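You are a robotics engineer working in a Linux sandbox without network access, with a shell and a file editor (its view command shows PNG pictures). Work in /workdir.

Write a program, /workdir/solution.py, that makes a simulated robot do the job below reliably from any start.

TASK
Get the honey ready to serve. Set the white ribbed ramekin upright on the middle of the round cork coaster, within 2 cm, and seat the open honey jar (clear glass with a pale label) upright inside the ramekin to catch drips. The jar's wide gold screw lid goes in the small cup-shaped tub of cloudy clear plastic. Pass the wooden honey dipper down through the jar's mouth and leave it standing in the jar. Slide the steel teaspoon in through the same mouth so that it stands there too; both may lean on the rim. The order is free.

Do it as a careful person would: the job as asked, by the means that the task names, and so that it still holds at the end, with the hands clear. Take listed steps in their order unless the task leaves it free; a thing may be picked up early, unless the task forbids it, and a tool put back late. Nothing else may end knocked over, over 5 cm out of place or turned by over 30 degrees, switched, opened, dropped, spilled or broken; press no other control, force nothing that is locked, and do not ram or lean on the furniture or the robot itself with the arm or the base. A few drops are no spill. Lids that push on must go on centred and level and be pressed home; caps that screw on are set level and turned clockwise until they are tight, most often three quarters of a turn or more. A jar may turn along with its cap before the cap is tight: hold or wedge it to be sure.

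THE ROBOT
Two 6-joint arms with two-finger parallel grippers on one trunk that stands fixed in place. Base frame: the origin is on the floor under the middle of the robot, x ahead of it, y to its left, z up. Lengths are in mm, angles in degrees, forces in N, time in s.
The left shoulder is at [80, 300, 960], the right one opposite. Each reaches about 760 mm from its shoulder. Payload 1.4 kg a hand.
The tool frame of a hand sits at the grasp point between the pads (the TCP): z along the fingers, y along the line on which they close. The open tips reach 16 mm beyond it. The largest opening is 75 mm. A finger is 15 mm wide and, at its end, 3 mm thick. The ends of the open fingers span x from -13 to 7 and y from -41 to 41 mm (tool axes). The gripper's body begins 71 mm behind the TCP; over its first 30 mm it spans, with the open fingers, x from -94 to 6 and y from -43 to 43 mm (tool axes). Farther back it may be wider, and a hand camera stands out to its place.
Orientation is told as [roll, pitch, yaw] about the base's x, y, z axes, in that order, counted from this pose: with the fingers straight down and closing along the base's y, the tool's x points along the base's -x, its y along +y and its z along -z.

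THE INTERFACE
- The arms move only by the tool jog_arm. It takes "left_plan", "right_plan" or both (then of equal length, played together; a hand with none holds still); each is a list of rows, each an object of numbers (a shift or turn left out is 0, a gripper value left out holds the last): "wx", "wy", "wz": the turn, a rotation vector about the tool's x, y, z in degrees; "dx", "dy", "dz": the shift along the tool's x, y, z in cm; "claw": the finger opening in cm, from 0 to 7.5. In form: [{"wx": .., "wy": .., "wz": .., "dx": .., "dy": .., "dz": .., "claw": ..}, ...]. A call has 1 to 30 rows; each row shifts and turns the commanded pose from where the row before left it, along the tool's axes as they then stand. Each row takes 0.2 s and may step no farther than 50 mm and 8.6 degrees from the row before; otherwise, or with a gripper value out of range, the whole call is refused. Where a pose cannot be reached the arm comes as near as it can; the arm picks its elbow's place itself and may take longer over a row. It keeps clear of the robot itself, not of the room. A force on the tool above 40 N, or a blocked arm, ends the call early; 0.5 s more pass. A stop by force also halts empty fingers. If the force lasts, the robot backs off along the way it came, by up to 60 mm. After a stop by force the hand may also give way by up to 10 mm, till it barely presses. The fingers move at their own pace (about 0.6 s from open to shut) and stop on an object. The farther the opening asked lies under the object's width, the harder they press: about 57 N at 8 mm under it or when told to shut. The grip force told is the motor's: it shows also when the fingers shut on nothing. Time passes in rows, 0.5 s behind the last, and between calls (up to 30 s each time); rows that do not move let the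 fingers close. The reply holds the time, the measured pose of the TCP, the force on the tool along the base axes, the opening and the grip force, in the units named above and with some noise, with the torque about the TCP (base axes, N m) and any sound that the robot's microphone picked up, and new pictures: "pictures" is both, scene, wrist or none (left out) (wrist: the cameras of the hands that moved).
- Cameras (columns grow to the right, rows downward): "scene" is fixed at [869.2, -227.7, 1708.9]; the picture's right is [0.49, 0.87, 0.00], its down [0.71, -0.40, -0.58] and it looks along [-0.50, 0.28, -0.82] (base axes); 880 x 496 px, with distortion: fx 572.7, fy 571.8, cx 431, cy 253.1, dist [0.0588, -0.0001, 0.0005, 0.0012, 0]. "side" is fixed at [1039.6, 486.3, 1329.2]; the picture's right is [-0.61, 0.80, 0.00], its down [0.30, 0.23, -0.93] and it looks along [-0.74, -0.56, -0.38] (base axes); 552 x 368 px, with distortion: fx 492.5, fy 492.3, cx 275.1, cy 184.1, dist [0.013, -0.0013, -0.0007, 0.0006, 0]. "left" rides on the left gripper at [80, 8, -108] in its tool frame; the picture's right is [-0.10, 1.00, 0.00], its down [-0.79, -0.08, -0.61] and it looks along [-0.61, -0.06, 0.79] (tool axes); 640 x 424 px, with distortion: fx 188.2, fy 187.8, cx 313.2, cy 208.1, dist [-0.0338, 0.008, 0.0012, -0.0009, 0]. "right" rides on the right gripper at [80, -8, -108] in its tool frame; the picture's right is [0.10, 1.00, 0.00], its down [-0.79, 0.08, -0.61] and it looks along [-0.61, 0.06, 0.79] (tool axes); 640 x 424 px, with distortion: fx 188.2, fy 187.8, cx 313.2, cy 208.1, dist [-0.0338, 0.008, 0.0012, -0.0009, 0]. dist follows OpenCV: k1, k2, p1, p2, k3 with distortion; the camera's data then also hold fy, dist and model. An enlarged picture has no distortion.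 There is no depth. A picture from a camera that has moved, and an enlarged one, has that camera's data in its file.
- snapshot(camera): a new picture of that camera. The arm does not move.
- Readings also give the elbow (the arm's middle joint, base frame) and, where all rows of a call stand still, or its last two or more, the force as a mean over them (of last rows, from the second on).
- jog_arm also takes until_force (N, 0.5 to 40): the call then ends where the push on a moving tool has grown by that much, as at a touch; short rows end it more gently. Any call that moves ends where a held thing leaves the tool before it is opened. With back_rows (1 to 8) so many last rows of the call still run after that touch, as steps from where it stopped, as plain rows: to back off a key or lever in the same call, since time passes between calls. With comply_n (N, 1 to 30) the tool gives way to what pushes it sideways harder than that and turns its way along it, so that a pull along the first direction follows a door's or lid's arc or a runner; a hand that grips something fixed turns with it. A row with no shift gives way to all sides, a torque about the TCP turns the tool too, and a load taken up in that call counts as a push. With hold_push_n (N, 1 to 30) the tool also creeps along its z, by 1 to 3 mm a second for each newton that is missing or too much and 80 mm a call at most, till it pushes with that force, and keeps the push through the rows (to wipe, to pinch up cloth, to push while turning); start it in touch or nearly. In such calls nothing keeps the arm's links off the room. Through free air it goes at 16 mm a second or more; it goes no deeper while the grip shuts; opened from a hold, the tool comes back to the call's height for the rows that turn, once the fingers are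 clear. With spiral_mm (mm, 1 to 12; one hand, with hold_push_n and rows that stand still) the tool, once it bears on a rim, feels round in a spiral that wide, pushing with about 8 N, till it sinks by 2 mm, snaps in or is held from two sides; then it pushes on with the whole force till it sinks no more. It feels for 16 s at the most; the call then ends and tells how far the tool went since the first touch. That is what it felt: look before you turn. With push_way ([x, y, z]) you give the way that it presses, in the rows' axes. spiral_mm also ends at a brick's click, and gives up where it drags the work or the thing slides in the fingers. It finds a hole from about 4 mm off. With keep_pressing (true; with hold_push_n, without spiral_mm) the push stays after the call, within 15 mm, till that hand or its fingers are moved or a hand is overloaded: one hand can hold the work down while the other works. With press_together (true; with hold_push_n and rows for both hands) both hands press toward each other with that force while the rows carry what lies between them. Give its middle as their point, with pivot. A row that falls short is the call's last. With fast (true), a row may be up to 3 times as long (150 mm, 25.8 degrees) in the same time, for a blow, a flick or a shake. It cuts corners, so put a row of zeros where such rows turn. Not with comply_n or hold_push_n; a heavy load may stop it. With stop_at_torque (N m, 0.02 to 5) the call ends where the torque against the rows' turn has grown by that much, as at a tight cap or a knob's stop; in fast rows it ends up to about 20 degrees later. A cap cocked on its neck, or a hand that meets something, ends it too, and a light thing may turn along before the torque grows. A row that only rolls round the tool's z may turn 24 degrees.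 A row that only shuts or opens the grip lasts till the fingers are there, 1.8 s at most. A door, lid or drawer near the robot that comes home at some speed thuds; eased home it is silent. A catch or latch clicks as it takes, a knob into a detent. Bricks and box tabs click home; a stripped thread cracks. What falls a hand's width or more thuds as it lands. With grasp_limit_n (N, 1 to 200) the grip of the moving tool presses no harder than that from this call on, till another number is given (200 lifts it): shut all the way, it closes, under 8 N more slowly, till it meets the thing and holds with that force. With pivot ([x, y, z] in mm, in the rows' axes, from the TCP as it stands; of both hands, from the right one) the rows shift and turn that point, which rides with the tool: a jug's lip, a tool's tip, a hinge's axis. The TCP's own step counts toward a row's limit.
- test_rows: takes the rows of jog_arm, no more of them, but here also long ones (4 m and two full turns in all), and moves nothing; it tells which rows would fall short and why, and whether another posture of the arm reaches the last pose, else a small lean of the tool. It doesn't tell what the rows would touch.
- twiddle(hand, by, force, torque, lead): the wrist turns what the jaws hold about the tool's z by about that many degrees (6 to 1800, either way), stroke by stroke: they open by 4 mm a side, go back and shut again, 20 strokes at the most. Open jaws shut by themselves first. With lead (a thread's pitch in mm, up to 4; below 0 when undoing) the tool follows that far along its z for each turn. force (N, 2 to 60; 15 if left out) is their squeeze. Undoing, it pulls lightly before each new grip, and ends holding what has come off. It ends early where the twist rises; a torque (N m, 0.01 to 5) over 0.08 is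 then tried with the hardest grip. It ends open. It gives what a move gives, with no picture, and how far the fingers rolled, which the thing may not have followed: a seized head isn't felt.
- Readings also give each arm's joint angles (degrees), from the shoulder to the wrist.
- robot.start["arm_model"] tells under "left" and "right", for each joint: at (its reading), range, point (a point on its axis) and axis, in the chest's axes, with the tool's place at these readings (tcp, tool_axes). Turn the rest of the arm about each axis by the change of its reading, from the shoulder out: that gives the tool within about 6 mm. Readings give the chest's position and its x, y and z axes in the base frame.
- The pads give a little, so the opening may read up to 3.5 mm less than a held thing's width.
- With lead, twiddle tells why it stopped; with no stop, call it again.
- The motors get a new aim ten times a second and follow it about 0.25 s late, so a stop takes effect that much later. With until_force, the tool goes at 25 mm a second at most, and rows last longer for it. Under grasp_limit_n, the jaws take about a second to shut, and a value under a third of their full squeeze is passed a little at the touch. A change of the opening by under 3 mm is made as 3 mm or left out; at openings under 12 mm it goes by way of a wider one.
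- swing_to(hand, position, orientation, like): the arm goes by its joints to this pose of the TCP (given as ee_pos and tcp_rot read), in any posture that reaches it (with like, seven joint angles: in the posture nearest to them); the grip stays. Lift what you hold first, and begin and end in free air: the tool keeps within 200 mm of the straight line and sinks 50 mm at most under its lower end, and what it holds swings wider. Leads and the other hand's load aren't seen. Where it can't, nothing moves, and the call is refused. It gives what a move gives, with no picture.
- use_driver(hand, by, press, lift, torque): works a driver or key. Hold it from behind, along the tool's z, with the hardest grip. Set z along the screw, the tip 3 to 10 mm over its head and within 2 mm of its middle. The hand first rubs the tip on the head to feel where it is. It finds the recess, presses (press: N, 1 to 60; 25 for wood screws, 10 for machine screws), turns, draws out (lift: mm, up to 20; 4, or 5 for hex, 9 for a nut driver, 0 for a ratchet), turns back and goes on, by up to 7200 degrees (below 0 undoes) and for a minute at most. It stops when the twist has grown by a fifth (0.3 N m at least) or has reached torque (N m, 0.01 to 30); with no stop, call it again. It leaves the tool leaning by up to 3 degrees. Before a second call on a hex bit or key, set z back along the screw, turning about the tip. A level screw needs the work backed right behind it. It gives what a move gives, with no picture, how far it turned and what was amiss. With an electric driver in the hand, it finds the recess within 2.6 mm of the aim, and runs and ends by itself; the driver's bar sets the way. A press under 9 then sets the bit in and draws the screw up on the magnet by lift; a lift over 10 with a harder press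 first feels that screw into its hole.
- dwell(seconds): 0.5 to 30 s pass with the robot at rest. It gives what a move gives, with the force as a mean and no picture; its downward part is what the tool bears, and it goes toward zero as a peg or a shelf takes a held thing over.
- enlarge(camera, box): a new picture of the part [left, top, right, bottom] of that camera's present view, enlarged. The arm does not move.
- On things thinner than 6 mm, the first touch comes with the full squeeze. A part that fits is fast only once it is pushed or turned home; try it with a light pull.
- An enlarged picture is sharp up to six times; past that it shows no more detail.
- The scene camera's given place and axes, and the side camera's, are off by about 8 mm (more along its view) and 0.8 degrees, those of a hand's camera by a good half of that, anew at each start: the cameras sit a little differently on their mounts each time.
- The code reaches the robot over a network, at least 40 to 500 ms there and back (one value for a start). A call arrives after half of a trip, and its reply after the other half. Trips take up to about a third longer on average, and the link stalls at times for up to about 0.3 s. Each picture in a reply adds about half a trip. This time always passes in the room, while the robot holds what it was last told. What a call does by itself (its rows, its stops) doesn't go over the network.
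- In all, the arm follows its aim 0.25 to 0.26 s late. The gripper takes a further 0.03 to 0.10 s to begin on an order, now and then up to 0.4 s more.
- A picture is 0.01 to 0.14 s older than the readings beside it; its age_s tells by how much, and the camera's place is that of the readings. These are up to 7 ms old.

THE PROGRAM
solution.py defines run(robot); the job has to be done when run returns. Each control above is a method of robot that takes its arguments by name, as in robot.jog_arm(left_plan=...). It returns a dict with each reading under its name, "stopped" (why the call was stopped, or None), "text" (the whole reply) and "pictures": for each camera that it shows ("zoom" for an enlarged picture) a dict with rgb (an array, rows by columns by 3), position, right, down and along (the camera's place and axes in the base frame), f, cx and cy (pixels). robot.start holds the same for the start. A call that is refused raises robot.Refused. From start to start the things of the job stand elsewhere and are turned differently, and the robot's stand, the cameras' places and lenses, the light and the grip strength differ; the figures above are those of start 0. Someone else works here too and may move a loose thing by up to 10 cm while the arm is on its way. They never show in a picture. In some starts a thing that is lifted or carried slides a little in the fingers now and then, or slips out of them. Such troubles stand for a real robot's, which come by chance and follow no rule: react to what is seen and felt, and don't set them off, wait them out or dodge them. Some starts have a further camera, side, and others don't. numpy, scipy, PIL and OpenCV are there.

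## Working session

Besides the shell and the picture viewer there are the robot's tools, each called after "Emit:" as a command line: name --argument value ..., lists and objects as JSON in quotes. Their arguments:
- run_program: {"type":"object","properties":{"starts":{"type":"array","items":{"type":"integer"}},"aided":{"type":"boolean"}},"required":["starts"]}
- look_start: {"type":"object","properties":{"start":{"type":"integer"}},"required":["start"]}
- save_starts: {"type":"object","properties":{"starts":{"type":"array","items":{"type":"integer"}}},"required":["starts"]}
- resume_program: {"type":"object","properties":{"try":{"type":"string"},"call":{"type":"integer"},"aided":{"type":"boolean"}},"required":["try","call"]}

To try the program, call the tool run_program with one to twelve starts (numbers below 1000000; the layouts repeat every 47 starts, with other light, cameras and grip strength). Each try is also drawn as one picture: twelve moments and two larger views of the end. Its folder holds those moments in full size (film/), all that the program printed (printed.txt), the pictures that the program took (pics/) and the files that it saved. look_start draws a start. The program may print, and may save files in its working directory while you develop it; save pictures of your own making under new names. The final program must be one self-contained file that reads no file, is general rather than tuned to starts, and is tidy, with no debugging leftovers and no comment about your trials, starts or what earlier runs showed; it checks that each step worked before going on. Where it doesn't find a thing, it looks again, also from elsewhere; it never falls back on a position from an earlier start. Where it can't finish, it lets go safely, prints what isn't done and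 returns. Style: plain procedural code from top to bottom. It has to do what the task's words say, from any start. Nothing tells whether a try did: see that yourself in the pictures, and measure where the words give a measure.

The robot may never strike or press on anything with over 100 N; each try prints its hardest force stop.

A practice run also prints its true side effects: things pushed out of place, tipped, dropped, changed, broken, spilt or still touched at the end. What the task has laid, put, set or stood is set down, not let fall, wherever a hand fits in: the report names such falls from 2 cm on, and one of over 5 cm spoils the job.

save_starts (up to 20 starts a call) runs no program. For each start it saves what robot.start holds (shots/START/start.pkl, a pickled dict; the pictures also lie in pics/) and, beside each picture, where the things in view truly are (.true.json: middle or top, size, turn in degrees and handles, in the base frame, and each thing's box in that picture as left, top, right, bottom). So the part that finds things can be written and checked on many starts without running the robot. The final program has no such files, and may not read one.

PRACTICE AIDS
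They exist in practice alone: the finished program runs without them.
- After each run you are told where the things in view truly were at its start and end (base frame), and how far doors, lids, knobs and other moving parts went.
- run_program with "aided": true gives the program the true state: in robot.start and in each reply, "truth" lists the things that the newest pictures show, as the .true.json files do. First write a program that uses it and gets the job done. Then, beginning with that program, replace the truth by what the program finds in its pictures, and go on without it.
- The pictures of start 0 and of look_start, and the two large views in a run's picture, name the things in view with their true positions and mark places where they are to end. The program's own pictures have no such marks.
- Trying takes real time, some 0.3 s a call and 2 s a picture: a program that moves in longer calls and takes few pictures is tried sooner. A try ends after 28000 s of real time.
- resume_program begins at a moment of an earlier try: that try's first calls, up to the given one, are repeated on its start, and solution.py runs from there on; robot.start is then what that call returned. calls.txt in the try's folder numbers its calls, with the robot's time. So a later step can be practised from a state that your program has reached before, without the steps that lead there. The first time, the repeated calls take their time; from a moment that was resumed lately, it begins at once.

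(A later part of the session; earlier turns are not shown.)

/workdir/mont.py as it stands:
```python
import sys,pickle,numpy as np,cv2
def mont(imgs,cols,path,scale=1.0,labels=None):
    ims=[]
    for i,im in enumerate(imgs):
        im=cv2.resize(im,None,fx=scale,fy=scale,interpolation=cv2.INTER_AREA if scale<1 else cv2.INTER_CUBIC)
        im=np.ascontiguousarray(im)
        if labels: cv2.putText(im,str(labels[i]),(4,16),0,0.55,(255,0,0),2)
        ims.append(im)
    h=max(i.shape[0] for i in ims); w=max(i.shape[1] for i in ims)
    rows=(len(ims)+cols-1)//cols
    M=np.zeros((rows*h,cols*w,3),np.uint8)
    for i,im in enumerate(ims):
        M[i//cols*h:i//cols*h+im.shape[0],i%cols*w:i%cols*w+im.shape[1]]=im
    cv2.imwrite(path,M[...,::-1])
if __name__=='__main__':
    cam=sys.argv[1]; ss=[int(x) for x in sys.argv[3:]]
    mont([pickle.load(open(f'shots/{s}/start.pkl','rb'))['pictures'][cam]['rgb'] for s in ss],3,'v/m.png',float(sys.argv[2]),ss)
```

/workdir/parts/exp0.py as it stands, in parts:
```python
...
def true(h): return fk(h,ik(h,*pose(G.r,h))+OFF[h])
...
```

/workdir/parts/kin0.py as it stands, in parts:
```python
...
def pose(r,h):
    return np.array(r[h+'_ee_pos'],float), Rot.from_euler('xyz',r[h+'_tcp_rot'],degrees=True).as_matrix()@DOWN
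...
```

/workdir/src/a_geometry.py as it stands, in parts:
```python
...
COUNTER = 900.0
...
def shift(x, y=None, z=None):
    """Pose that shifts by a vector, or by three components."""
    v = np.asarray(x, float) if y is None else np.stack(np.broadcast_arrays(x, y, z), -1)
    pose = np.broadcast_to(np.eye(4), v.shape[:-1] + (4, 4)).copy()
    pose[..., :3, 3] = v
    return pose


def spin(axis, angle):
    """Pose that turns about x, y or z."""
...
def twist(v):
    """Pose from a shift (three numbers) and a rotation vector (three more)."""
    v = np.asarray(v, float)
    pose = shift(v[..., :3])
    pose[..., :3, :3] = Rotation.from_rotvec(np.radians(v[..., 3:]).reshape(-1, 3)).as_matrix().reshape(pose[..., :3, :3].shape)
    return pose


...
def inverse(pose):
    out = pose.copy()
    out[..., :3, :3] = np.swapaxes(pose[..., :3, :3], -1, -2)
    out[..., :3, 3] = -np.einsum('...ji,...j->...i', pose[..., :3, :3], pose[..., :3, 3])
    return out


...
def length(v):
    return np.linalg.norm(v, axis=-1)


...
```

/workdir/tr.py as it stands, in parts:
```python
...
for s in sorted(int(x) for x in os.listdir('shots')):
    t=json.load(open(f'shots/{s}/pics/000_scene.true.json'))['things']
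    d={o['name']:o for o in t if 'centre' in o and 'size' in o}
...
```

Emit:
run_program --starts '[0,1,2]' --aided true

```text
start 0: the program ran to its end; ended at 95 s after 84 calls; force stops 0; side effects: none; picture: runs/014_start0/film.png
truly, at the start (base frame, mm): ramekin middle [545.0, -221.0, 923.0], turned -89.0 degrees; coaster middle [589.0, -43.0, 903.0], turned 84.0 degrees; honey jar middle [467.0, 15.0, 948.0], turned 106.0 degrees; lid middle [460.0, 110.0, 907.0], turned -90.0 degrees; clear plastic tub middle [621.0, 129.0, 936.0], turned 76.0 degrees; honey dipper middle [451.0, -108.0, 912.0], turned 179.0 degrees; honey jar top [467.0, 15.0, 904.0], turned 106.0 degrees; teaspoon middle [547.0, 266.0, 907.0], turned 125.0 degrees; parsley sprig middle [662.0, -378.0, 909.0], turned 94.0 degrees; parsley sprig middle [712.0, -335.0, 909.0], turned 86.0 degrees
truly, at the end (base frame, mm): ramekin middle [545.0, -221.0, 923.0], turned -89.0 degrees; coaster middle [589.0, -43.0, 903.0], turned 84.0 degrees; honey jar middle [467.0, 15.0, 948.0], turned 106.0 degrees; lid middle [460.0, 110.0, 907.0], turned -90.0 degrees; clear plastic tub middle [621.0, 129.0, 936.0], turned 76.0 degrees; honey dipper middle [451.0, -108.0, 912.0], turned 179.0 degrees; honey jar top [467.0, 15.0, 904.0], turned 106.0 degrees; teaspoon middle [547.0, 266.0, 907.0], turned 125.0 degrees; parsley sprig middle [712.0, -335.0, 909.0], turned 86.0 degrees; parsley sprig middle [662.0, -378.0, 909.0], turned 94.0 degrees; bunch of parsley middle [824.0, -339.0, 934.0], turned 76.0 degrees; cherry tomato middle [921.0, -408.0, 937.0], turned -68.0 degrees; cherry tomato middle [906.0, -393.0, 918.0], turned -55.0 degrees; cherry tomato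 middle [920.0, -439.0, 937.0], turned -78.0 degrees; cherry tomato middle [905.0, -422.0, 918.0], turned -115.0 degrees; cherry tomato middle [905.0, -454.0, 918.0], turned -146.0 degrees

start 1: the program ran to its end; ended at 92 s after 84 calls; force stops 0; side effects: none; picture: runs/014_start1/film.png
truly, at the start (base frame, mm): ramekin middle [651.0, -302.0, 923.0], turned -146.0 degrees; coaster middle [726.0, -164.0, 903.0], turned 175.0 degrees; honey jar middle [528.0, -119.0, 948.0], turned 70.0 degrees; lid middle [560.0, 10.0, 907.0], turned -90.0 degrees; clear plastic tub middle [715.0, -20.0, 936.0], turned -36.0 degrees; honey dipper middle [521.0, -264.0, 912.0], turned -87.0 degrees; honey jar top [528.0, -119.0, 904.0], turned 70.0 degrees; teaspoon middle [635.0, 255.0, 907.0], turned 35.0 degrees; parsley sprig middle [762.0, -478.0, 909.0], turned 94.0 degrees; parsley sprig middle [812.0, -435.0, 909.0], turned 86.0 degrees
truly, at the end (base frame, mm): ramekin middle [651.0, -302.0, 923.0], turned -146.0 degrees; coaster middle [726.0, -164.0, 903.0], turned 175.0 degrees; honey jar middle [528.0, -119.0, 948.0], turned 70.0 degrees; lid middle [560.0, 10.0, 907.0], turned -90.0 degrees; clear plastic tub middle [715.0, -20.0, 936.0], turned -36.0 degrees; honey dipper middle [521.0, -264.0, 912.0], turned -87.0 degrees; honey jar top [528.0, -119.0, 904.0], turned 70.0 degrees; teaspoon middle [635.0, 255.0, 907.0], turned 35.0 degrees; parsley sprig middle [762.0, -478.0, 909.0], turned 94.0 degrees; parsley sprig middle [812.0, -435.0, 909.0], turned 86.0 degrees; bunch of parsley middle [924.0, -439.0, 934.0], turned 76.0 degrees; cherry tomato middle [1006.0, -493.0, 918.0], turned -55.0 degrees; piece of bread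 middle [864.0, -92.0, 971.0]; cherry tomato middle [1021.0, -508.0, 937.0], turned -68.0 degrees; piece of bread middle [884.0, -104.0, 956.0]; cherry tomato middle [1005.0, -522.0, 918.0], turned -115.0 degrees

start 2: the program ran to its end; ended at 108 s after 84 calls; force stops 0; side effects: none; picture: runs/014_start2/film.png
truly, at the start (base frame, mm): ramekin middle [662.0, -315.0, 923.0], turned 75.0 degrees; coaster middle [691.0, -116.0, 903.0], turned -132.0 degrees; honey jar middle [516.0, -103.0, 948.0], turned -127.0 degrees; lid middle [560.0, 10.0, 907.0], turned -90.0 degrees; clear plastic tub middle [685.0, 77.0, 936.0], turned 46.0 degrees; honey dipper middle [542.0, -236.0, 912.0], turned 69.0 degrees; honey jar top [516.0, -103.0, 904.0], turned -127.0 degrees; teaspoon middle [671.0, 184.0, 907.0], turned -177.0 degrees; parsley sprig middle [762.0, -478.0, 909.0], turned 94.0 degrees; parsley sprig middle [812.0, -435.0, 909.0], turned 86.0 degrees
truly, at the end (base frame, mm): ramekin middle [662.0, -315.0, 923.0], turned 75.0 degrees; coaster middle [691.0, -116.0, 903.0], turned -132.0 degrees; honey jar middle [516.0, -103.0, 948.0], turned -127.0 degrees; lid middle [560.0, 10.0, 907.0], turned -90.0 degrees; clear plastic tub middle [685.0, 77.0, 936.0], turned 46.0 degrees; honey dipper middle [542.0, -236.0, 912.0], turned 69.0 degrees; honey jar top [516.0, -103.0, 904.0], turned -127.0 degrees; teaspoon middle [671.0, 184.0, 907.0], turned -177.0 degrees; parsley sprig middle [762.0, -478.0, 909.0], turned 94.0 degrees; parsley sprig middle [812.0, -435.0, 909.0], turned 86.0 degrees; bunch of parsley middle [924.0, -439.0, 934.0], turned 76.0 degrees; piece of bread middle [864.0, -92.0, 971.0]; cherry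 tomato middle [1006.0, -493.0, 918.0], turned -55.0 degrees; cherry tomato middle [1021.0, -508.0, 937.0], turned -68.0 degrees; cherry tomato middle [1005.0, -522.0, 918.0], turned -115.0 degrees; piece of bread middle [902.0, -95.0, 968.0]
```

```bash
cd /workdir && python - <<'EOF'
import pickle,numpy as np
import matplotlib; matplotlib.use('Agg')
EOF
python - <<'EOF'
import pickle,numpy as np,cv2
np.set_printoptions(precision=2,suppress=True,linewidth=200)
M=np.full((6*170,6*200,3),255,np.uint8)
for s in range(3):
    L=pickle.load(open(f'/workdir/runs/014_start{s}/log.pkl','rb'))
    R=[l for l in L if l[0]]; 
    for k,D in enumerate((R[:40],R[40:])):
        c=np.array([d[1] for d in D]); r=np.array([d[2] for d in D]); c0=c[31]
        for j in range(6):
            o=np.array([j*200+100,(s*2+k)*170+85]); pts=(np.stack([c[:,j]-c0[j],-(r[:,j]-c0[j])],1)*25+o)
            cv2.line(M,tuple(o+[-75,75]),tuple(o+[75,-75]),(200,200,200))
            cv2.polylines(M,[pts[:32].astype(np.int32)],False,(0,0,0))
            for p,t in zip(pts[32:],'abcdefgh'): cv2.circle(M,tuple(p.astype(int)),2,(0,0,255) if t in 'aceg' else (255,0,0),-1)
        e=r-c; print(s,k,'up',e[4:8].mean(0),'down',e[17:24].mean(0))
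cv2.imwrite('/workdir/v/m.png',M)
import glob
for f in sorted(glob.glob('/workdir/shots/*/start.pkl'),key=lambda f:int(f.split('/')[-2])):
    s=pickle.load(open(f,'rb'))
    if abs(s['left_ee_pos'][0]-306)>8 or abs(s['right_ee_pos'][0]-306)>8 or s['left_ee_pos'][2]>900: print(f.split('/')[-2],s['left_ee_pos'],s['left_tcp_rot'],s['right_ee_pos'],s['right_tcp_rot'])
EOF
```

```text
0 0 up [-0.17 -0.53 -0.14 -0.54 -0.26 -0.31] down [0.23 0.93 0.1  0.59 0.16 0.16]
0 1 up [-0.09 -0.32 -0.9   0.27 -0.37 -0.52] down [ 0.17  1.3  -0.25  0.48  0.23  0.05]
1 0 up [-0.09 -0.57 -0.37 -0.33 -0.49 -0.19] down [0.1  0.87 0.34 0.29 0.3  0.08]
1 1 up [-0.13 -0.85  0.31 -0.39 -0.38 -0.33] down [0.15 1.12 0.45 0.32 0.26 0.21]
2 0 up [-0.23 -0.53 -0.12 -0.27 -0.18 -0.4 ] down [0.2  0.7  0.56 0.12 0.08 0.19]
2 1 up [-0.15 -0.77  0.12 -0.2  -0.29 -0.37] down [0.17 0.91 0.38 0.2  0.26 0.14]
1 [399.2, 296.4, 885.2] [-0.4, -0.6, -0.7] [398.8, -302.3, 884.2] [-0.3, -0.4, 0.0]
2 [398.1, 300.1, 885.4] [0.4, -0.4, -0.5] [394.7, -298.0, 884.4] [0.3, 0.6, 0.5]
3 [396.8, 299.5, 884.7] [0.3, 0.0, -0.6] [396.4, -300.2, 884.4] [0.4, 0.1, 0.1]
12 [306.0, 297.6, 1033.5] [-0.4, -0.2, -0.6] [236.9, -463.1, 1034.8] [-0.6, -0.1, -0.2]
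21 [397.9, 300.8, 885.6] [-0.4, -0.2, 0.0] [397.0, -303.0, 884.3] [-0.4, -0.1, 0.1]
26 [399.2, 302.2, 885.2] [-0.3, -0.5, 0.2] [397.7, -303.3, 884.2] [-0.4, -0.2, -0.1]
42 [306.0, 302.7, 1032.6] [0.3, -0.1, 0.0] [237.6, -461.2, 1034.1] [0.1, -0.3, -0.3]
48 [398.4, 299.8, 885.3] [0.5, -0.4, -0.5] [398.4, -297.7, 883.9] [0.4, -0.3, 0.5]
49 [398.5, 299.3, 885.4] [0.4, -0.4, -0.6] [394.8, -297.9, 884.1] [0.3, 0.6, 0.5]
50 [396.4, 300.9, 886.2] [-0.3, 0.0, -0.1] [397.1, -299.9, 885.2] [-0.3, -0.1, 0.4]
59 [305.8, 302.8, 1033.5] [0.4, -0.2, 0.0] [237.0, -463.0, 1034.6] [-0.6, -0.1, -0.2]Traceback (most recent call last):
  File "<stdin>", line 2, in <module>
ModuleNotFoundError: No module named 'matplotlib'
```

View /workdir/v/m.png

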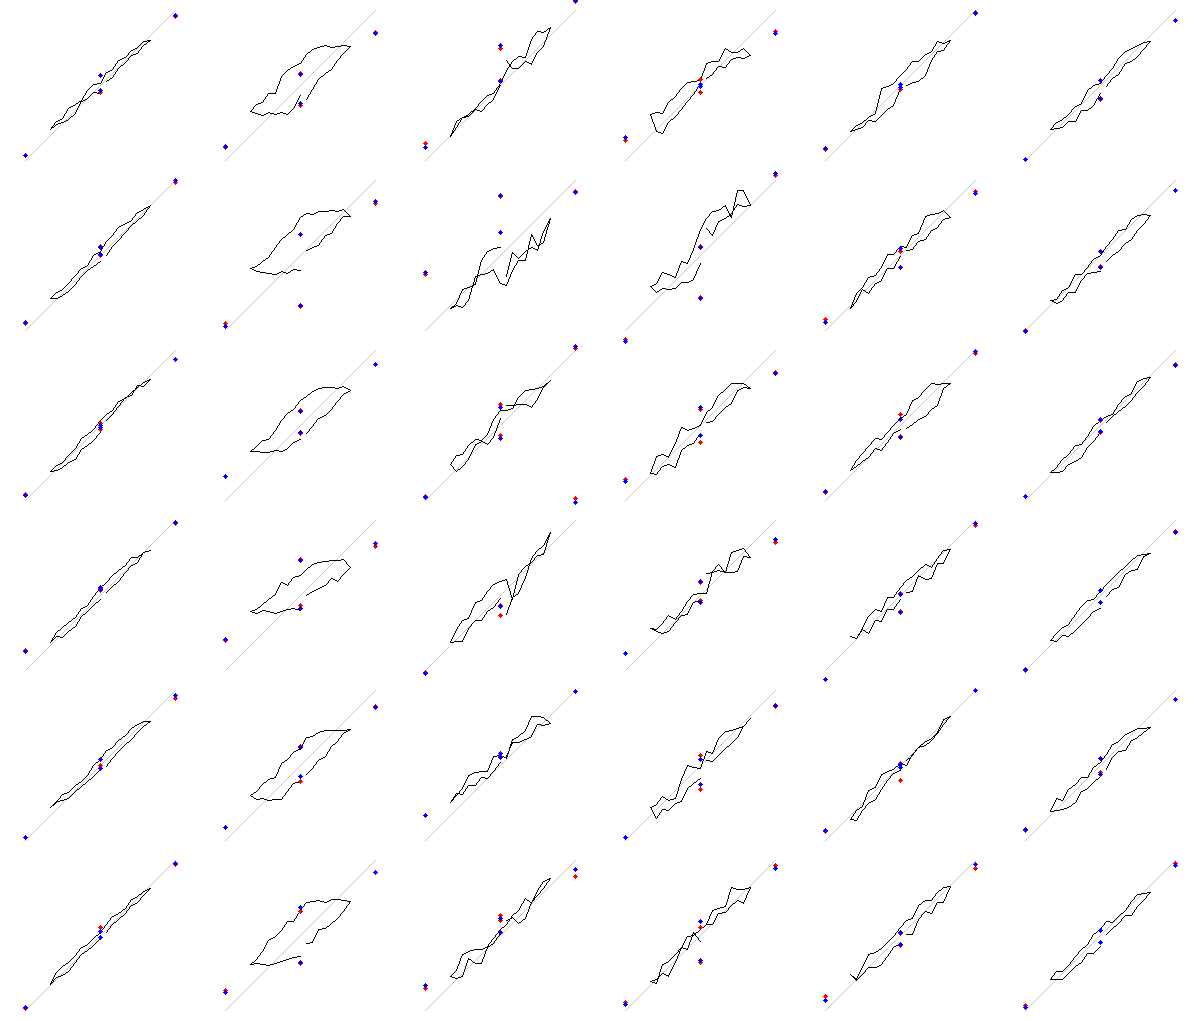

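```bash
cd /workdir
python - <<'EOF'
import pickle,numpy as np,cv2
from mont import mont
D=pickle.load(open('runs/013_start1/d.pkl','rb')); E=pickle.load(open('runs/013_start4/d.pkl','rb'))
g=lambda im:((im/255.)**.6*255).astype(np.uint8)
mont([g(D['hand'][0][1]['rgb']),D['hand'][0][2]['rgb'],g(E['hand'][5][1]['rgb']),E['hand'][5][2]['rgb']],2,'v/m.png')
print({k:v for k,v in D['hand'][0][2].items() if k!='rgb'}); print({k:v for k,v in D['hand'][0][1].items() if k!='rgb'})
EOF
```

```text
{'position': array([ 229.5,  210.5, 1155.6]), 'right': array([0.4252, 0.9023, 0.071 ]), 'down': array([ 0.1867, -0.1643,  0.9686]), 'along': array([ 0.8856, -0.3986, -0.2383]), 'f': 346.3, 'cx': 315.3, 'cy': 381.3, 'age_s': 0.099}
{'position': array([ 229.5,  210.5, 1155.6]), 'right': array([0.4252, 0.9023, 0.071 ]), 'down': array([ 0.1868, -0.1643,  0.9685]), 'along': array([ 0.8856, -0.3986, -0.2384]), 'f': 188.2, 'cx': 313.2, 'cy': 208.1, 'fy': 187.8, 'dist': array([-0.0338,  0.008 ,  0.0012, -0.0009,  0.    ]), 'model': 'radial', 'age_s': 0.09}
```

View /workdir/v/m.png

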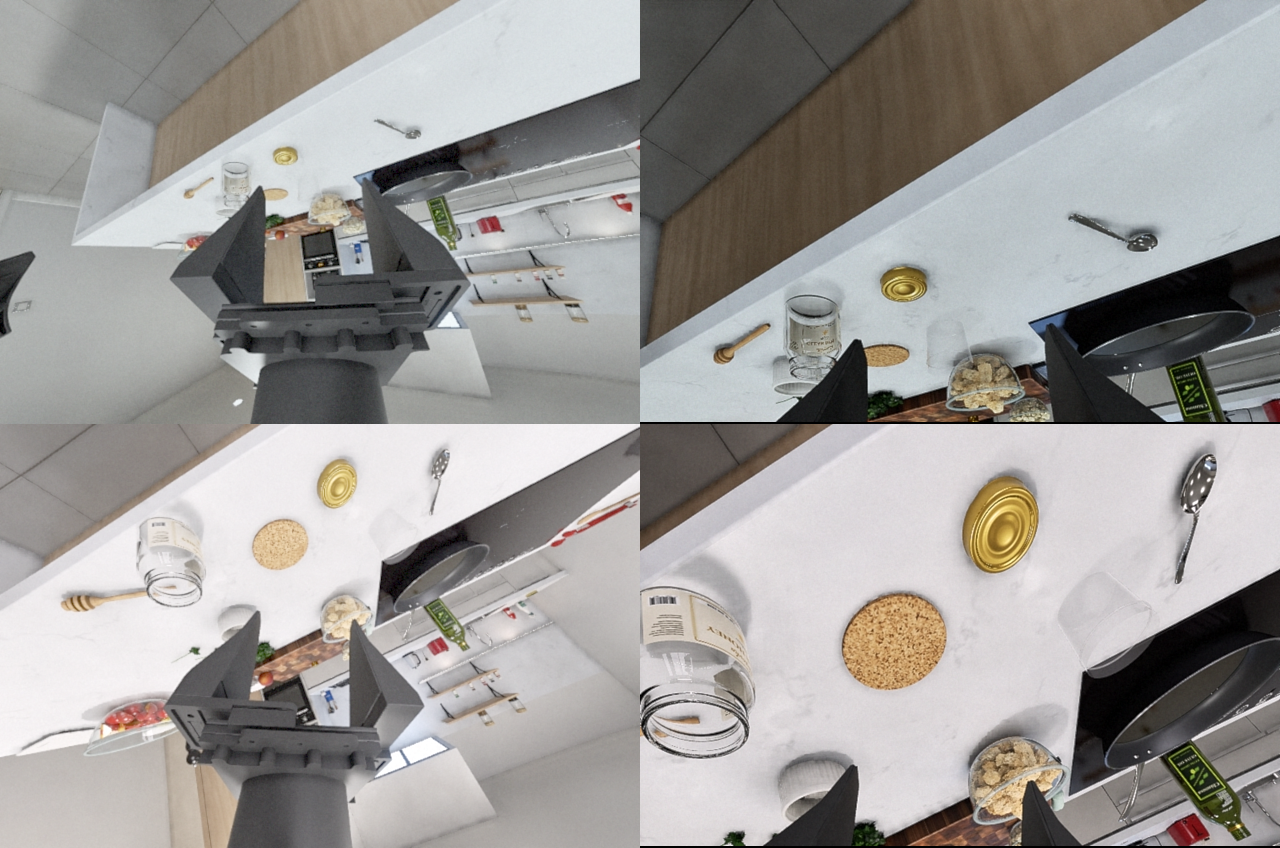

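```bash
cd /workdir && cat > src/b_shapes.py <<'EOF'


# ---------------------------------------------------------------- what the things look like

# Round things: walls as (radius, height), and edges that run round as (radius, height, the part that shows).
NEAR, FAR, BOTH = (-90, 90), (90, 270), (-180, 180)
WALLS = {
    'coaster': [(50, 0), (50, 6)],
    'lid': [(30, 1), (30, 12)],
    'ramekin': [(43, 4), (43, 34), (44.7, 38), (44.7, 43)],
    'jar': [(35, 6), (35, 62), (34, 66), (28.5, 78), (26.7, 84), (26.7, 95)],
    'tub': [(32.8, 3), (37.4, 70)],
    'dipper': [(3.5, -70), (4.5, -63), (4, -30), (3.5, 20), (4.1, 27), (7.6, 34), (10.6, 40), (12, 50), (10.7, 60),
               (7.5, 66), (5.8, 70)],
    'spoon': [(2.9, -70), (4.2, -66), (4, -55), (3.2, -30), (1.9, 0), (1.8, 20), (3.2, 25), (9.5, 30), (13, 37),
              (14.7, 46), (13.1, 55), (9.7, 63), (6.2, 68), (3, 70)],
}
RINGS = {
    'coaster': [(50, 0.3, NEAR), (50, 6, FAR)],
    'lid': [(30, 0.5, NEAR), (29.2, 13.3, FAR), (23.5, 13.5, BOTH)],
    'ramekin': [(42, 1.5, NEAR), (39.2, 45, NEAR), (43.3, 44.8, FAR), (38.3, 44.5, FAR)],
    'jar': [(34.2, 2.5, NEAR), (25, 95.5, BOTH), (27.5, 81.5, NEAR), (26.5, 90, NEAR), (35, 56.5, NEAR)],
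    'tub': [(32.5, 0.5, NEAR), (37.6, 71, BOTH), (37.7, 56.5, BOTH)],
}
SPOON_ARCH = [4.2, 4.4, 5.3, 1.3, -4.7, -7.4, -5.8, -4.2, -3, -2.5, -3, -3.7, -4.2, -4.2]  # x at the points of WALLS
UTENSILS = ('dipper', 'spoon')
WARM = ('coaster', 'lid', 'dipper')  # brown or golden; the rest is white, clear or grey
HEIGHT = {'coaster': 6, 'lid': 14, 'ramekin': 46, 'jar': 96, 'tub': 72, 'dipper': 0, 'spoon': 0}
RADIUS = {name: max(r for r, _ in wall) for name, wall in WALLS.items()}
FLOOR = {'coaster': 6, 'ramekin': 8, 'jar': 4, 'tub': 4}  # where a thing inside or on top comes to rest
LYING = {'dipper': shift(0, 0, 8.3) @ spin(Y, 86.7), 'spoon': shift(0, 0, 7) @ spin(Y, 90)}


def on_counter(name, x, y, yaw=0.0):
    """Pose of a thing at rest on the counter."""
    return shift(x, y, COUNTER) @ spin(Z, yaw) @ LYING.get(name, np.eye(4))


def middle(name, pose):
    return pose[..., :3, 3] + pose[..., :3, Z] * HEIGHT[name] / 2


def outline(name, distance):
    """Points on a thing's visible edges and their directions, for an eye that far out along the thing's x."""
    radius, height = np.array(WALLS[name], float).T
    z = np.arange(height[0] + 1.5, height[-1], 3.5)
    points, ways = [], []
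    for side in (-1, 1):
        line = []
        for at in (z, z + 0.5):
            r = np.interp(at, height, radius)
            x = np.interp(at, height, SPOON_ARCH) if name == 'spoon' else r * np.minimum(r / distance, 0.9)
            line.append(np.stack([x, side * (r if name == 'spoon' else np.sqrt(r * r - x * x)), at], -1))
        points.append(line[0])
        ways.append(2 * (line[1] - line[0]))
    for r, at, (first, last) in RINGS.get(name, []):
        a = np.radians(np.arange(first + 5, last, 10))
        points.append(np.stack([r * np.cos(a), r * np.sin(a), at + 0 * a], -1))
        ways.append(np.stack([-np.sin(a), np.cos(a), 0 * a], -1))
    return np.concatenate(points), np.concatenate(ways)
EOF
cat > src/c_vision.py <<'EOF'


# ---------------------------------------------------------------- matching shapes to pictures

RANDOM = np.random.default_rng(0)


def edge_field(grey):
    """Edge direction (as a doubled angle) times its strength relative to the surroundings."""
    grey = cv2.GaussianBlur(grey, (0, 0), 1.0)
    gx, gy = cv2.Sobel(grey, cv2.CV_32F, 1, 0), cv2.Sobel(grey, cv2.CV_32F, 0, 1)
    energy = gx * gx + gy * gy + 1e-3
    noise = np.quantile(energy[::3, ::3], 0.3) + 0.3
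    weight = 1 / np.sqrt(energy * (cv2.GaussianBlur(energy, (0, 0), 5) + 8 * noise))
    return np.dstack([(gx * gx - gy * gy) * weight, 2 * gx * gy * weight]).astype(np.float32)


def make_view(picture, pose):
    """An undistorted picture, taken from this camera pose, with what the matching needs."""
    rgb = picture['rgb'].astype(np.float32)
    grey = rgb.mean(2)
    white = np.median(rgb[::4, ::4][grey[::4, ::4] >= np.quantile(grey[::4, ::4], 0.75)], axis=0)
    tint = cv2.GaussianBlur(rgb / white, (0, 0), 1.0)
    warmth = np.clip((tint[..., 0] - tint[..., 2]) / (tint[..., 0] + 0.15) / 0.2, 0, 1).astype(np.float32)
    lens = np.array([[picture['f'], 0, picture['cx']], [0, picture['f'], picture['cy']], [0, 0, 1]])
    return {'pose': pose, 'lens': lens, 'rgb': rgb, 'tint': tint, 'warmth': warmth, 'fields': {},
            'clear': np.ones(grey.shape, np.float32)}


def pixels(view, poses, points):
    """Where points, given in the frames of these poses, lie in the picture."""
    camera = (view['lens'] @ (inverse(view['pose']) @ poses)[..., :3, :]).astype(np.float32)
    p = camera[..., :3] @ np.asarray(points, np.float32).T + camera[..., 3:]
    depth = np.maximum(p[..., 2, :], 1)
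    return p[..., 0, :] / depth, p[..., 1, :] / depth


def sample(image, u, v):
    out = cv2.remap(image, u.reshape(-1, u.shape[-1]), v.reshape(-1, u.shape[-1]), cv2.INTER_LINEAR)
    return out.reshape(u.shape + image.shape[2:])


def field(view, warm, blur):
    """The view's edge field, for warm or for pale things, blurred by that many pixels."""
    key = (warm, round(2 * blur) / 2)
    if key not in view['fields']:
        if key[1] == 0:
            view['fields'][key] = edge_field(view['rgb'][..., 2] + 0 if warm else view['rgb'].mean(2))
        else:
            view['fields'][key] = cv2.GaussianBlur(field(view, warm, 0), (0, 0), key[1])
    return view['fields'][key]


def edge_match(view, poses, points, ways, edges):
    """Mean strength of the picture's edges along the given ones, and the weight of each point in it."""
    u, v = pixels(view, poses, points)
    du, dv = pixels(view, poses, points + ways)
    du, dv = du - u, dv - v
    found = sample(edges, u, v)
    along = (found[..., 0] * (dv * dv - du * du) - found[..., 1] * 2 * du * dv) / (du * du + dv * dv + 1e-6)
    seen = sample(view['clear'], u, v)
    weight = seen / np.maximum(seen.sum(-1, keepdims=True), 0.6 * len(points))
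    return (along * weight).sum(-1), weight


def match(view, name, poses, blur=0.5):
    """How well the picture shows the thing at each of the poses; blur (mm) makes near misses count."""
    eye = np.einsum('...ji,...j->...i', poses[..., :3, :3], view['pose'][:3, 3] - poses[..., :3, 3])
    if name != 'spoon':
        poses = poses @ spin(Z, np.degrees(np.arctan2(eye[..., 1], eye[..., 0])))
    points, ways = outline(name, np.mean(length(eye[..., :2])))
    edges = field(view, name in WARM, blur * view['lens'][0, 0] / np.mean(length(eye)))
    score, weight = edge_match(view, poses, points, ways, edges)
    inner = (points - [0, 0, HEIGHT[name] / 2]) * [0.55, 0.55, 0.9] + [0, 0, HEIGHT[name] / 2]
    warmth = (sample(view['warmth'], *pixels(view, poses, inner)) * weight).sum(-1) / (weight.sum(-1) + 1e-6)
    return score * (warmth if name in WARM else np.clip(1.3 - 1.3 * warmth, 0, 1))


def climb(score, spread, rounds=8):
    """The six numbers (see twist) that score best, sought by sampling ever closer round the best ones."""
    best, shape = np.zeros(6), np.eye(6)
    for blur in np.geomspace(2.0, 0.5, rounds):
        tries = best + RANDOM.standard_normal((160, 6)) @ shape.T
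        top = tries[np.argsort(-score(tries * spread, blur))[:16]]
        steps = top - (best + top.mean(0)) / 2
        shape = np.linalg.cholesky(0.8 * steps.T @ steps / len(top) + 0.2 * shape @ shape.T)
        best = top[:8].mean(0)
    return best * spread


def refine(views, name, pose, spread, rounds=8):
    """The pose near this one (spread: mm and degrees along the base axes) that fits the views best, and its score."""
    centre = middle(name, pose)

    def moved(v):
        return shift(centre) @ twist(v) @ shift(-centre) @ pose

    best = moved(climb(lambda v, blur: sum(match(view, name, moved(v), blur) for view in views), np.array(spread), rounds))
    return best, np.mean([match(view, name, best) for view in views])


def likely_places(view, name, low, high, count):
    """The best distinct poses for a thing at rest on the counter between two corners."""
    x, y = (a.ravel() for a in np.meshgrid(np.arange(low[0], high[0], 3.5), np.arange(low[1], high[1], 3.5)))
    yaw = 0 * x
    if name in UTENSILS:  # only along edges of the picture
        edges = field(view, name in WARM, 3 * view['lens'][0, 0] / length(view['pose'][:3, 3] - [x.mean(), y.mean(), COUNTER]))
        a = np.arange(0, 180, 4.0)
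        ways = np.stack([np.cos(np.radians(a)), np.sin(np.radians(a)), 0 * a], -1)
        strong = np.argsort(-length(sample(edges, *pixels(view, shift(x, y, COUNTER + 8), [[0, 0, 0]]))[:, 0]))[:len(x) // 5]
        x, y = x[strong], y[strong]
        lines = [edge_match(view, shift(x, y, COUNTER + 8), way * np.arange(-40, 41, 20)[:, None], way, edges)[0] for way in ways]
        yaw = a[np.argmax(lines, axis=0)]
        x, y, yaw = np.tile(x, 2), np.tile(y, 2), np.concatenate([yaw, yaw + 180])
    poses = on_counter(name, x, y, yaw)
    score = np.concatenate([match(view, name, part, 1.8) for part in np.array_split(poses, len(poses) // 3000 + 1)])
    places = []
    for _ in range(count):
        i = score.argmax()
        places.append(poses[i])
        score[(np.hypot(x - x[i], y - y[i]) < 25) & (np.cos(np.radians(yaw - yaw[i])) > 0)] = -1
    return places
EOF
cat > lib.py <<'EOF'
import pickle,json,glob,time,sys
for f in sorted(glob.glob('/workdir/src/[a-z]_*.py')): exec(compile(open(f).read(),f,'exec'))
from mont import mont
np.set_printoptions(precision=2,suppress=True,linewidth=200)
TN={'ramekin':'ramekin','coaster':'coaster','jar':'honey jar','lid':'lid','tub':'clear plastic tub','dipper':'honey dipper','spoon':'teaspoon'}
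def nominal(p):
    T=shift(p['position']); T[:3,:3]=Rotation.from_matrix(np.array([p['right'],p['down'],p['along']]).T).as_matrix(); return T
def undist(p):
    if 'dist' not in p: return p
    K=np.array([[p['f'],0,p['cx']],[0,p['fy'],p['cy']],[0,0,1]]); K2=K.copy(); K2[1,1]=p['f']
    q=dict(p); q['rgb']=cv2.undistort(p['rgb'],K,np.array(p['dist']),None,K2); del q['dist']; return q
def tru(things,n):
    o=[o for o in things if o['name']==TN[n] and 'centre' in o and 'size' in o]
    return on_counter(n,*o[0]['centre'][:2],o[0]['yaw']) if o else None
def draw(im,view,name,pose,col=(255,0,0),r=1):
    eye=inverse(pose)[:3]@view['pose'][:,3]
    if name!='spoon': pose=pose@spin(Z,np.degrees(np.arctan2(eye[1],eye[0])))
    for u,v in zip(*pixels(view,pose,outline(name,length(eye[:2]))[0])):
        if abs(u)<5e3 and abs(v)<5e3: cv2.circle(im,(int(round(u)),int(round(v))),r,col,-1)
    return im
EOF
cat > t1.py <<'EOF'
from lib import *
cam=sys.argv[1]; t0=time.time(); S={n:[] for n in TN}
for s in range(int(sys.argv[2]),int(sys.argv[3])):
    p=pickle.load(open(f'shots/{s}/start.pkl','rb'))['pictures'][cam]; th=json.load(open(f'shots/{s}/pics/000_scene.true.json'))['things']
    v=make_view(undist(p),nominal(p)); line=f'{s:2d} '
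    for n in TN:
        T=tru(th,n)
        if T is None: line+=f'{n[:3]} none       |'; continue
        c=[refine([v],n,P,[2,2,0,0,0,2],5) for P in likely_places(v,n,(330,-480),(830,520),6)]; c.sort(key=lambda c:-c[1])
        good=[length(P[:3,3]-T[:3,3])<40 and P[:3,Z]@T[:3,Z]>.9 for P,_ in c]
        k=good.index(True) if any(good) else -1; fs=[s_ for (P,s_),g in zip(c,good) if not g]
        line+=f'{n[:3]} {k:2d} {c[k][1]*100*(k>=0):3.0f}/{fs[0]*100:3.0f}|'
    print(line,flush=True)
print(time.time()-t0)
EOF
(OMP_NUM_THREADS=1 python t1.py scene 0 24 > v/a.txt &  OMP_NUM_THREADS=1 python t1.py scene 24 48 > v/b.txt; wait); cat v/a.txt v/b.txt
```

```text
Traceback (most recent call last):
  File "/workdir/t1.py", line 9, in <module>
    c=[refine([v],n,P,[2,2,0,0,0,2],5) for P in likely_places(v,n,(330,-480),(830,520),6)]; c.sort(key=lambda c:-c[1])
                                                ~~~~~~~~~~~~~^^^^^^^^^^^^^^^^^^^^^^^^^^^^
  File "/workdir/src/c_vision.py", line 110, in likely_places
    strong = np.argsort(-length(sample(edges, *pixels(view, shift(x, y, COUNTER + 8), [[0, 0, 0]]))[:, 0]))[:len(x) // 5]
                                ~~~~~~^^^^^^^^^^^^^^^^^^^^^^^^^^^^^^^^^^^^^^^^^^^^^^^^^^^^^^^^^^^^^
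  File "/workdir/src/c_vision.py", line 39, in sample
    out = cv2.remap(image, u.reshape(-1, u.shape[-1]), v.reshape(-1, u.shape[-1]), cv2.INTER_LINEAR)
cv2.error: OpenCV(4.12.0) /io/opencv/modules/imgproc/src/imgwarp.cpp:1713: error: (-215:Assertion failed) dst.cols < SHRT_MAX && dst.rows < SHRT_MAX && src.cols < SHRT_MAX && src.rows < SHRT_MAX in function 'remap'

Traceback (most recent call last):
  File "/workdir/t1.py", line 9, in <module>
    c=[refine([v],n,P,[2,2,0,0,0,2],5) for P in likely_places(v,n,(330,-480),(830,520),6)]; c.sort(key=lambda c:-c[1])
                                                ~~~~~~~~~~~~~^^^^^^^^^^^^^^^^^^^^^^^^^^^^
  File "/workdir/src/c_vision.py", line 110, in likely_places
    strong = np.argsort(-length(sample(edges, *pixels(view, shift(x, y, COUNTER + 8), [[0, 0, 0]]))[:, 0]))[:len(x) // 5]
                                ~~~~~~^^^^^^^^^^^^^^^^^^^^^^^^^^^^^^^^^^^^^^^^^^^^^^^^^^^^^^^^^^^^^
  File "/workdir/src/c_vision.py", line 39, in sample
    out = cv2.remap(image, u.reshape(-1, u.shape[-1]), v.reshape(-1, u.shape[-1]), cv2.INTER_LINEAR)
cv2.error: OpenCV(4.12.0) /io/opencv/modules/imgproc/src/imgwarp.cpp:1713: error: (-215:Assertion failed) dst.cols < SHRT_MAX && dst.rows < SHRT_MAX && src.cols < SHRT_MAX && src.rows < SHRT_MAX in function 'remap'
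```

```bash
cd /workdir && python - <<'EOF'
s=open('src/c_vision.py').read()
s=s.replace("""    out = cv2.remap(image, u.reshape(-1, u.shape[-1]), v.reshape(-1, u.shape[-1]), cv2.INTER_LINEAR)
""","""    rows = (-1, max(u.shape))
    out = cv2.remap(image, u.reshape(rows), v.reshape(rows), cv2.INTER_LINEAR)
""").replace("np.arange(low[0], high[0], 3.5), np.arange(low[1], high[1], 3.5)","np.arange(low[0], high[0], 4.0), np.arange(low[1], high[1], 4.0)")
open('src/c_vision.py','w').write(s)
EOF
(OMP_NUM_THREADS=1 python t1.py scene 0 24 > v/a.txt &  OMP_NUM_THREADS=1 python t1.py scene 24 48 > v/b.txt; wait); cat v/a.txt v/b.txt
```

```text
 0 ram  0  97/ 62|coa  0 197/ 50|jar  0  92/ 53|lid  0 115/ 44|tub  1  75/ 98|dip  0 147/ 78|spo  0 117/107|
 1 ram  0 105/ 59|coa  0 184/ 27|jar  0  93/ 55|lid  0 122/ 43|tub  2  76/ 98|dip  0 129/ 57|spo  0 121/107|
 2 ram  0  80/ 75|coa  0 208/ 23|jar  0  79/ 46|lid  0 121/ 56|tub  4  64/ 88|dip  0 110/ 74|spo  0 135/119|
 3 ram  0  89/ 59|coa  0 202/ 28|jar  0  62/ 52|lid  0 119/ 54|tub -1   0/ 79|dip  0 132/ 70|spo -1   0/114|
 4 ram  0  81/ 53|coa  0 200/ 42|jar  0  64/ 54|lid  0 115/ 47|tub  3  70/ 89|dip  0 129/ 79|spo  0 116/113|
 5 ram  0  95/ 68|coa  0 195/ 50|jar  0  76/ 55|lid  0 124/ 54|tub -1   0/106|dip  0 142/ 76|spo -1   0/130|
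 6 ram  0 105/ 63|coa  0 203/ 47|jar  0  68/ 49|lid  0 129/ 52|tub  2  61/ 93|dip -1   0/ 72|spo -1   0/124|
 7 ram  0  86/ 45|coa  0 189/ 52|jar  0  87/ 48|lid  0 122/ 46|tub  2  59/ 85|dip  0 140/ 60|spo  0 113/113|
 8 ram  0  85/ 54|coa  0 182/ 64|jar  0  96/ 45|lid  0 119/ 47|tub  0  83/ 78|dip  0 144/ 71|spo -1   0/104|
 9 ram  0  88/ 51|coa  0 196/ 50|jar  0  71/ 42|lid  0 133/ 57|tub  0  69/ 68|dip  0 144/ 76|spo -1   0/125|
10 ram  0 105/ 79|coa  0 191/ 50|jar  0  78/ 56|lid  0 109/ 43|tub  2  63/ 80|dip -1   0/ 50|spo -1   0/109|
11 ram  0  92/ 50|coa  0 195/ 54|jar  0  82/ 47|lid  0  96/ 44|tub  2  60/ 90|dip  0 146/ 63|spo -1   0/109|
12 ram  0  90/ 40|coa  0 145/ 43|jar  0  94/ 39|lid  0 113/ 44|tub  2  60/ 72|dip  0 144/ 86|spo -1   0/121|
13 ram  0  98/ 56|coa  0 192/ 60|jar  0  85/ 46|lid  0 132/ 47|tub  0  83/ 82|dip  0 125/ 64|spo -1   0/117|
14 ram  0  76/ 58|coa  0 209/ 41|jar  0  82/ 49|lid  0 113/ 63|tub -1   0/ 80|dip  0 144/ 74|spo -1   0/126|
15 ram  0 109/ 69|coa  0 211/ 46|jar  0  86/ 56|lid  0 125/ 54|tub  2  67/ 97|dip -1   0/ 48|spo  0 128/122|
16 ram  0  80/ 49|coa  0 162/ 52|jar  0  71/ 47|lid  0 112/ 46|tub  2  56/ 72|dip  0 128/ 72|spo  0 129/106|
17 ram  0  87/ 54|coa  0 190/ 58|jar  0  64/ 54|lid  0 105/ 53|tub  1  74/ 79|dip  0 125/ 76|spo  0 136/116|
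18 ram  0  93/ 48|coa  0 196/ 53|jar  0  82/ 51|lid  0 132/ 47|tub  3  54/103|dip  0 125/ 72|spo  0 116/110|
19 ram  0  95/ 71|coa  0 211/ 47|jar  0  93/ 50|lid  0 128/ 58|tub  2  65/ 97|dip  0 160/ 77|spo -1   0/124|
20 ram  0  96/ 63|coa  0 195/ 50|jar  0  77/ 43|lid  0 132/ 50|tub  3  63/ 85|dip  0 151/ 78|spo -1   0/118|
21 ram  0 110/ 52|coa  0 191/ 22|jar  0  71/ 48|lid  0 116/ 40|tub  1  72/ 86|dip -1   0/ 78|spo  0 123/111|
22 ram  0 104/ 54|coa  0 201/ 51|jar  0  74/ 46|lid  0  67/ 49|tub  2  67/ 95|dip -1   0/ 50|spo  2 111/113|
23 ram  0  95/ 60|coa  0 190/ 49|jar  0  82/ 53|lid  0 124/ 42|tub  2  57/ 96|dip  0 111/ 77|spo -1   0/115|
23.700499773025513
24 ram  0  89/ 74|coa  0 196/ 45|jar  0  74/ 50|lid  0  62/ 55|tub -1   0/ 92|dip -1   0/ 71|spo  0 121/115|
25 ram  0  92/ 74|coa  0 189/ 48|jar  0  76/ 56|lid  0 133/ 52|tub -1   0/122|dip  0 132/ 73|spo -1   0/124|
26 ram  0  81/ 74|coa  0 193/ 28|jar  0  84/ 58|lid  0 118/ 43|tub  2  66/ 88|dip  0 126/ 76|spo -1   0/110|
27 ram  0  97/ 61|coa  0 197/ 44|jar  0  70/ 43|lid  0 125/ 53|tub  4  45/ 89|dip -1   0/ 79|spo -1   0/127|
28 ram  0  90/ 63|coa  0 175/ 42|jar  0  71/ 37|lid  0 119/ 45|tub  2  51/ 76|dip  0 145/ 69|spo -1   0/119|
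29 ram  0  92/ 60|coa  0 195/ 50|jar  0  67/ 60|lid  0  77/ 46|tub -1   0/ 87|dip  0 133/ 67|spo  0 135/112|
30 ram  0  90/ 49|coa  0 189/ 47|jar  0  78/ 51|lid  0 110/ 51|tub  2  63/ 76|dip  0 141/ 70|spo  0 126/108|
31 ram  0  89/ 70|coa  0 205/ 58|jar  0  55/ 45|lid  0 131/ 57|tub  1  63/ 65|dip  0 128/ 74|spo -1   0/117|
32 ram  0 105/ 73|coa  0 191/ 54|jar  0  73/ 52|lid  0 111/ 43|tub  2  76/117|dip  0 132/ 64|spo -1   0/110|
33 ram  0  86/ 67|coa  0 192/ 54|jar  0  78/ 52|lid  0 125/ 50|tub -1   0/ 91|dip  0 116/ 77|spo  0 127/114|
34 ram  0  78/ 60|coa  0 183/ 70|jar  0  59/ 38|lid  0  73/ 52|tub  0  77/ 68|dip  0 138/ 74|spo -1   0/110|
35 ram  0  91/ 53|coa  0 190/ 63|jar  0  76/ 39|lid  0 118/ 41|tub  0  84/ 75|dip  0 131/ 71|spo -1   0/125|
36 ram  0  87/ 46|coa  0 190/ 49|jar  0  71/ 42|lid  0 121/ 42|tub  0  70/ 58|dip -1   0/ 47|spo -1   0/108|
37 ram  0  87/ 46|coa  0 195/ 50|jar  0  65/ 45|lid  0 114/ 48|tub  2  59/ 75|dip  0 137/ 64|spo  0 123/114|
38 ram  0  92/ 60|coa  0 178/ 44|jar  0  73/ 39|lid  0 116/ 45|tub -1   0/ 76|dip  0  82/ 47|spo -1   0/107|
39 ram  0 100/ 61|coa  0 211/ 43|jar  0  54/ 53|lid  0  97/ 64|tub  4  51/ 93|dip  0  86/ 81|spo -1   0/124|
40 ram  0 108/ 63|coa  0 197/ 53|jar  0  72/ 57|lid  0 111/ 47|tub  2  60/ 83|dip  0 139/ 64|spo -1   0/109|
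41 ram  0 106/ 62|coa  0 199/ 51|jar  0  64/ 59|lid  0 100/ 43|tub  3  59/ 97|dip -1   0/ 47|spo -1   0/109|
42 ram  0  86/ 46|coa  0 193/ 54|jar  0  64/ 37|lid  0 123/ 50|tub  1  53/ 57|dip  0 122/ 83|spo  0 136/106|
43 ram  0  85/ 73|coa  0 212/ 48|jar  0  93/ 52|lid  0  97/ 57|tub  2  64/ 93|dip  0  74/ 61|spo -1   0/137|
44 ram  0 101/ 68|coa  0 178/ 42|jar  0  88/ 51|lid  0 120/ 43|tub  3  63/ 85|dip -1   0/ 77|spo -1   0/126|
45 ram  0  85/ 62|coa  0 198/ 44|jar  0  83/ 50|lid  0 112/ 47|tub -1   0/ 85|dip  0 111/ 76|spo  0 131/105|
46 ram  0  87/ 66|coa  0 187/ 33|jar  0  57/ 40|lid  0 127/ 51|tub -1   0/ 75|dip -1   0/ 77|spo -1   0/128|
47 ram  0  85/ 51|coa  0 195/ 49|jar  0  89/ 43|lid  0 120/ 45|tub  2  67/ 77|dip  0 123/ 71|spo  0 113/112|
24.224905490875244
```

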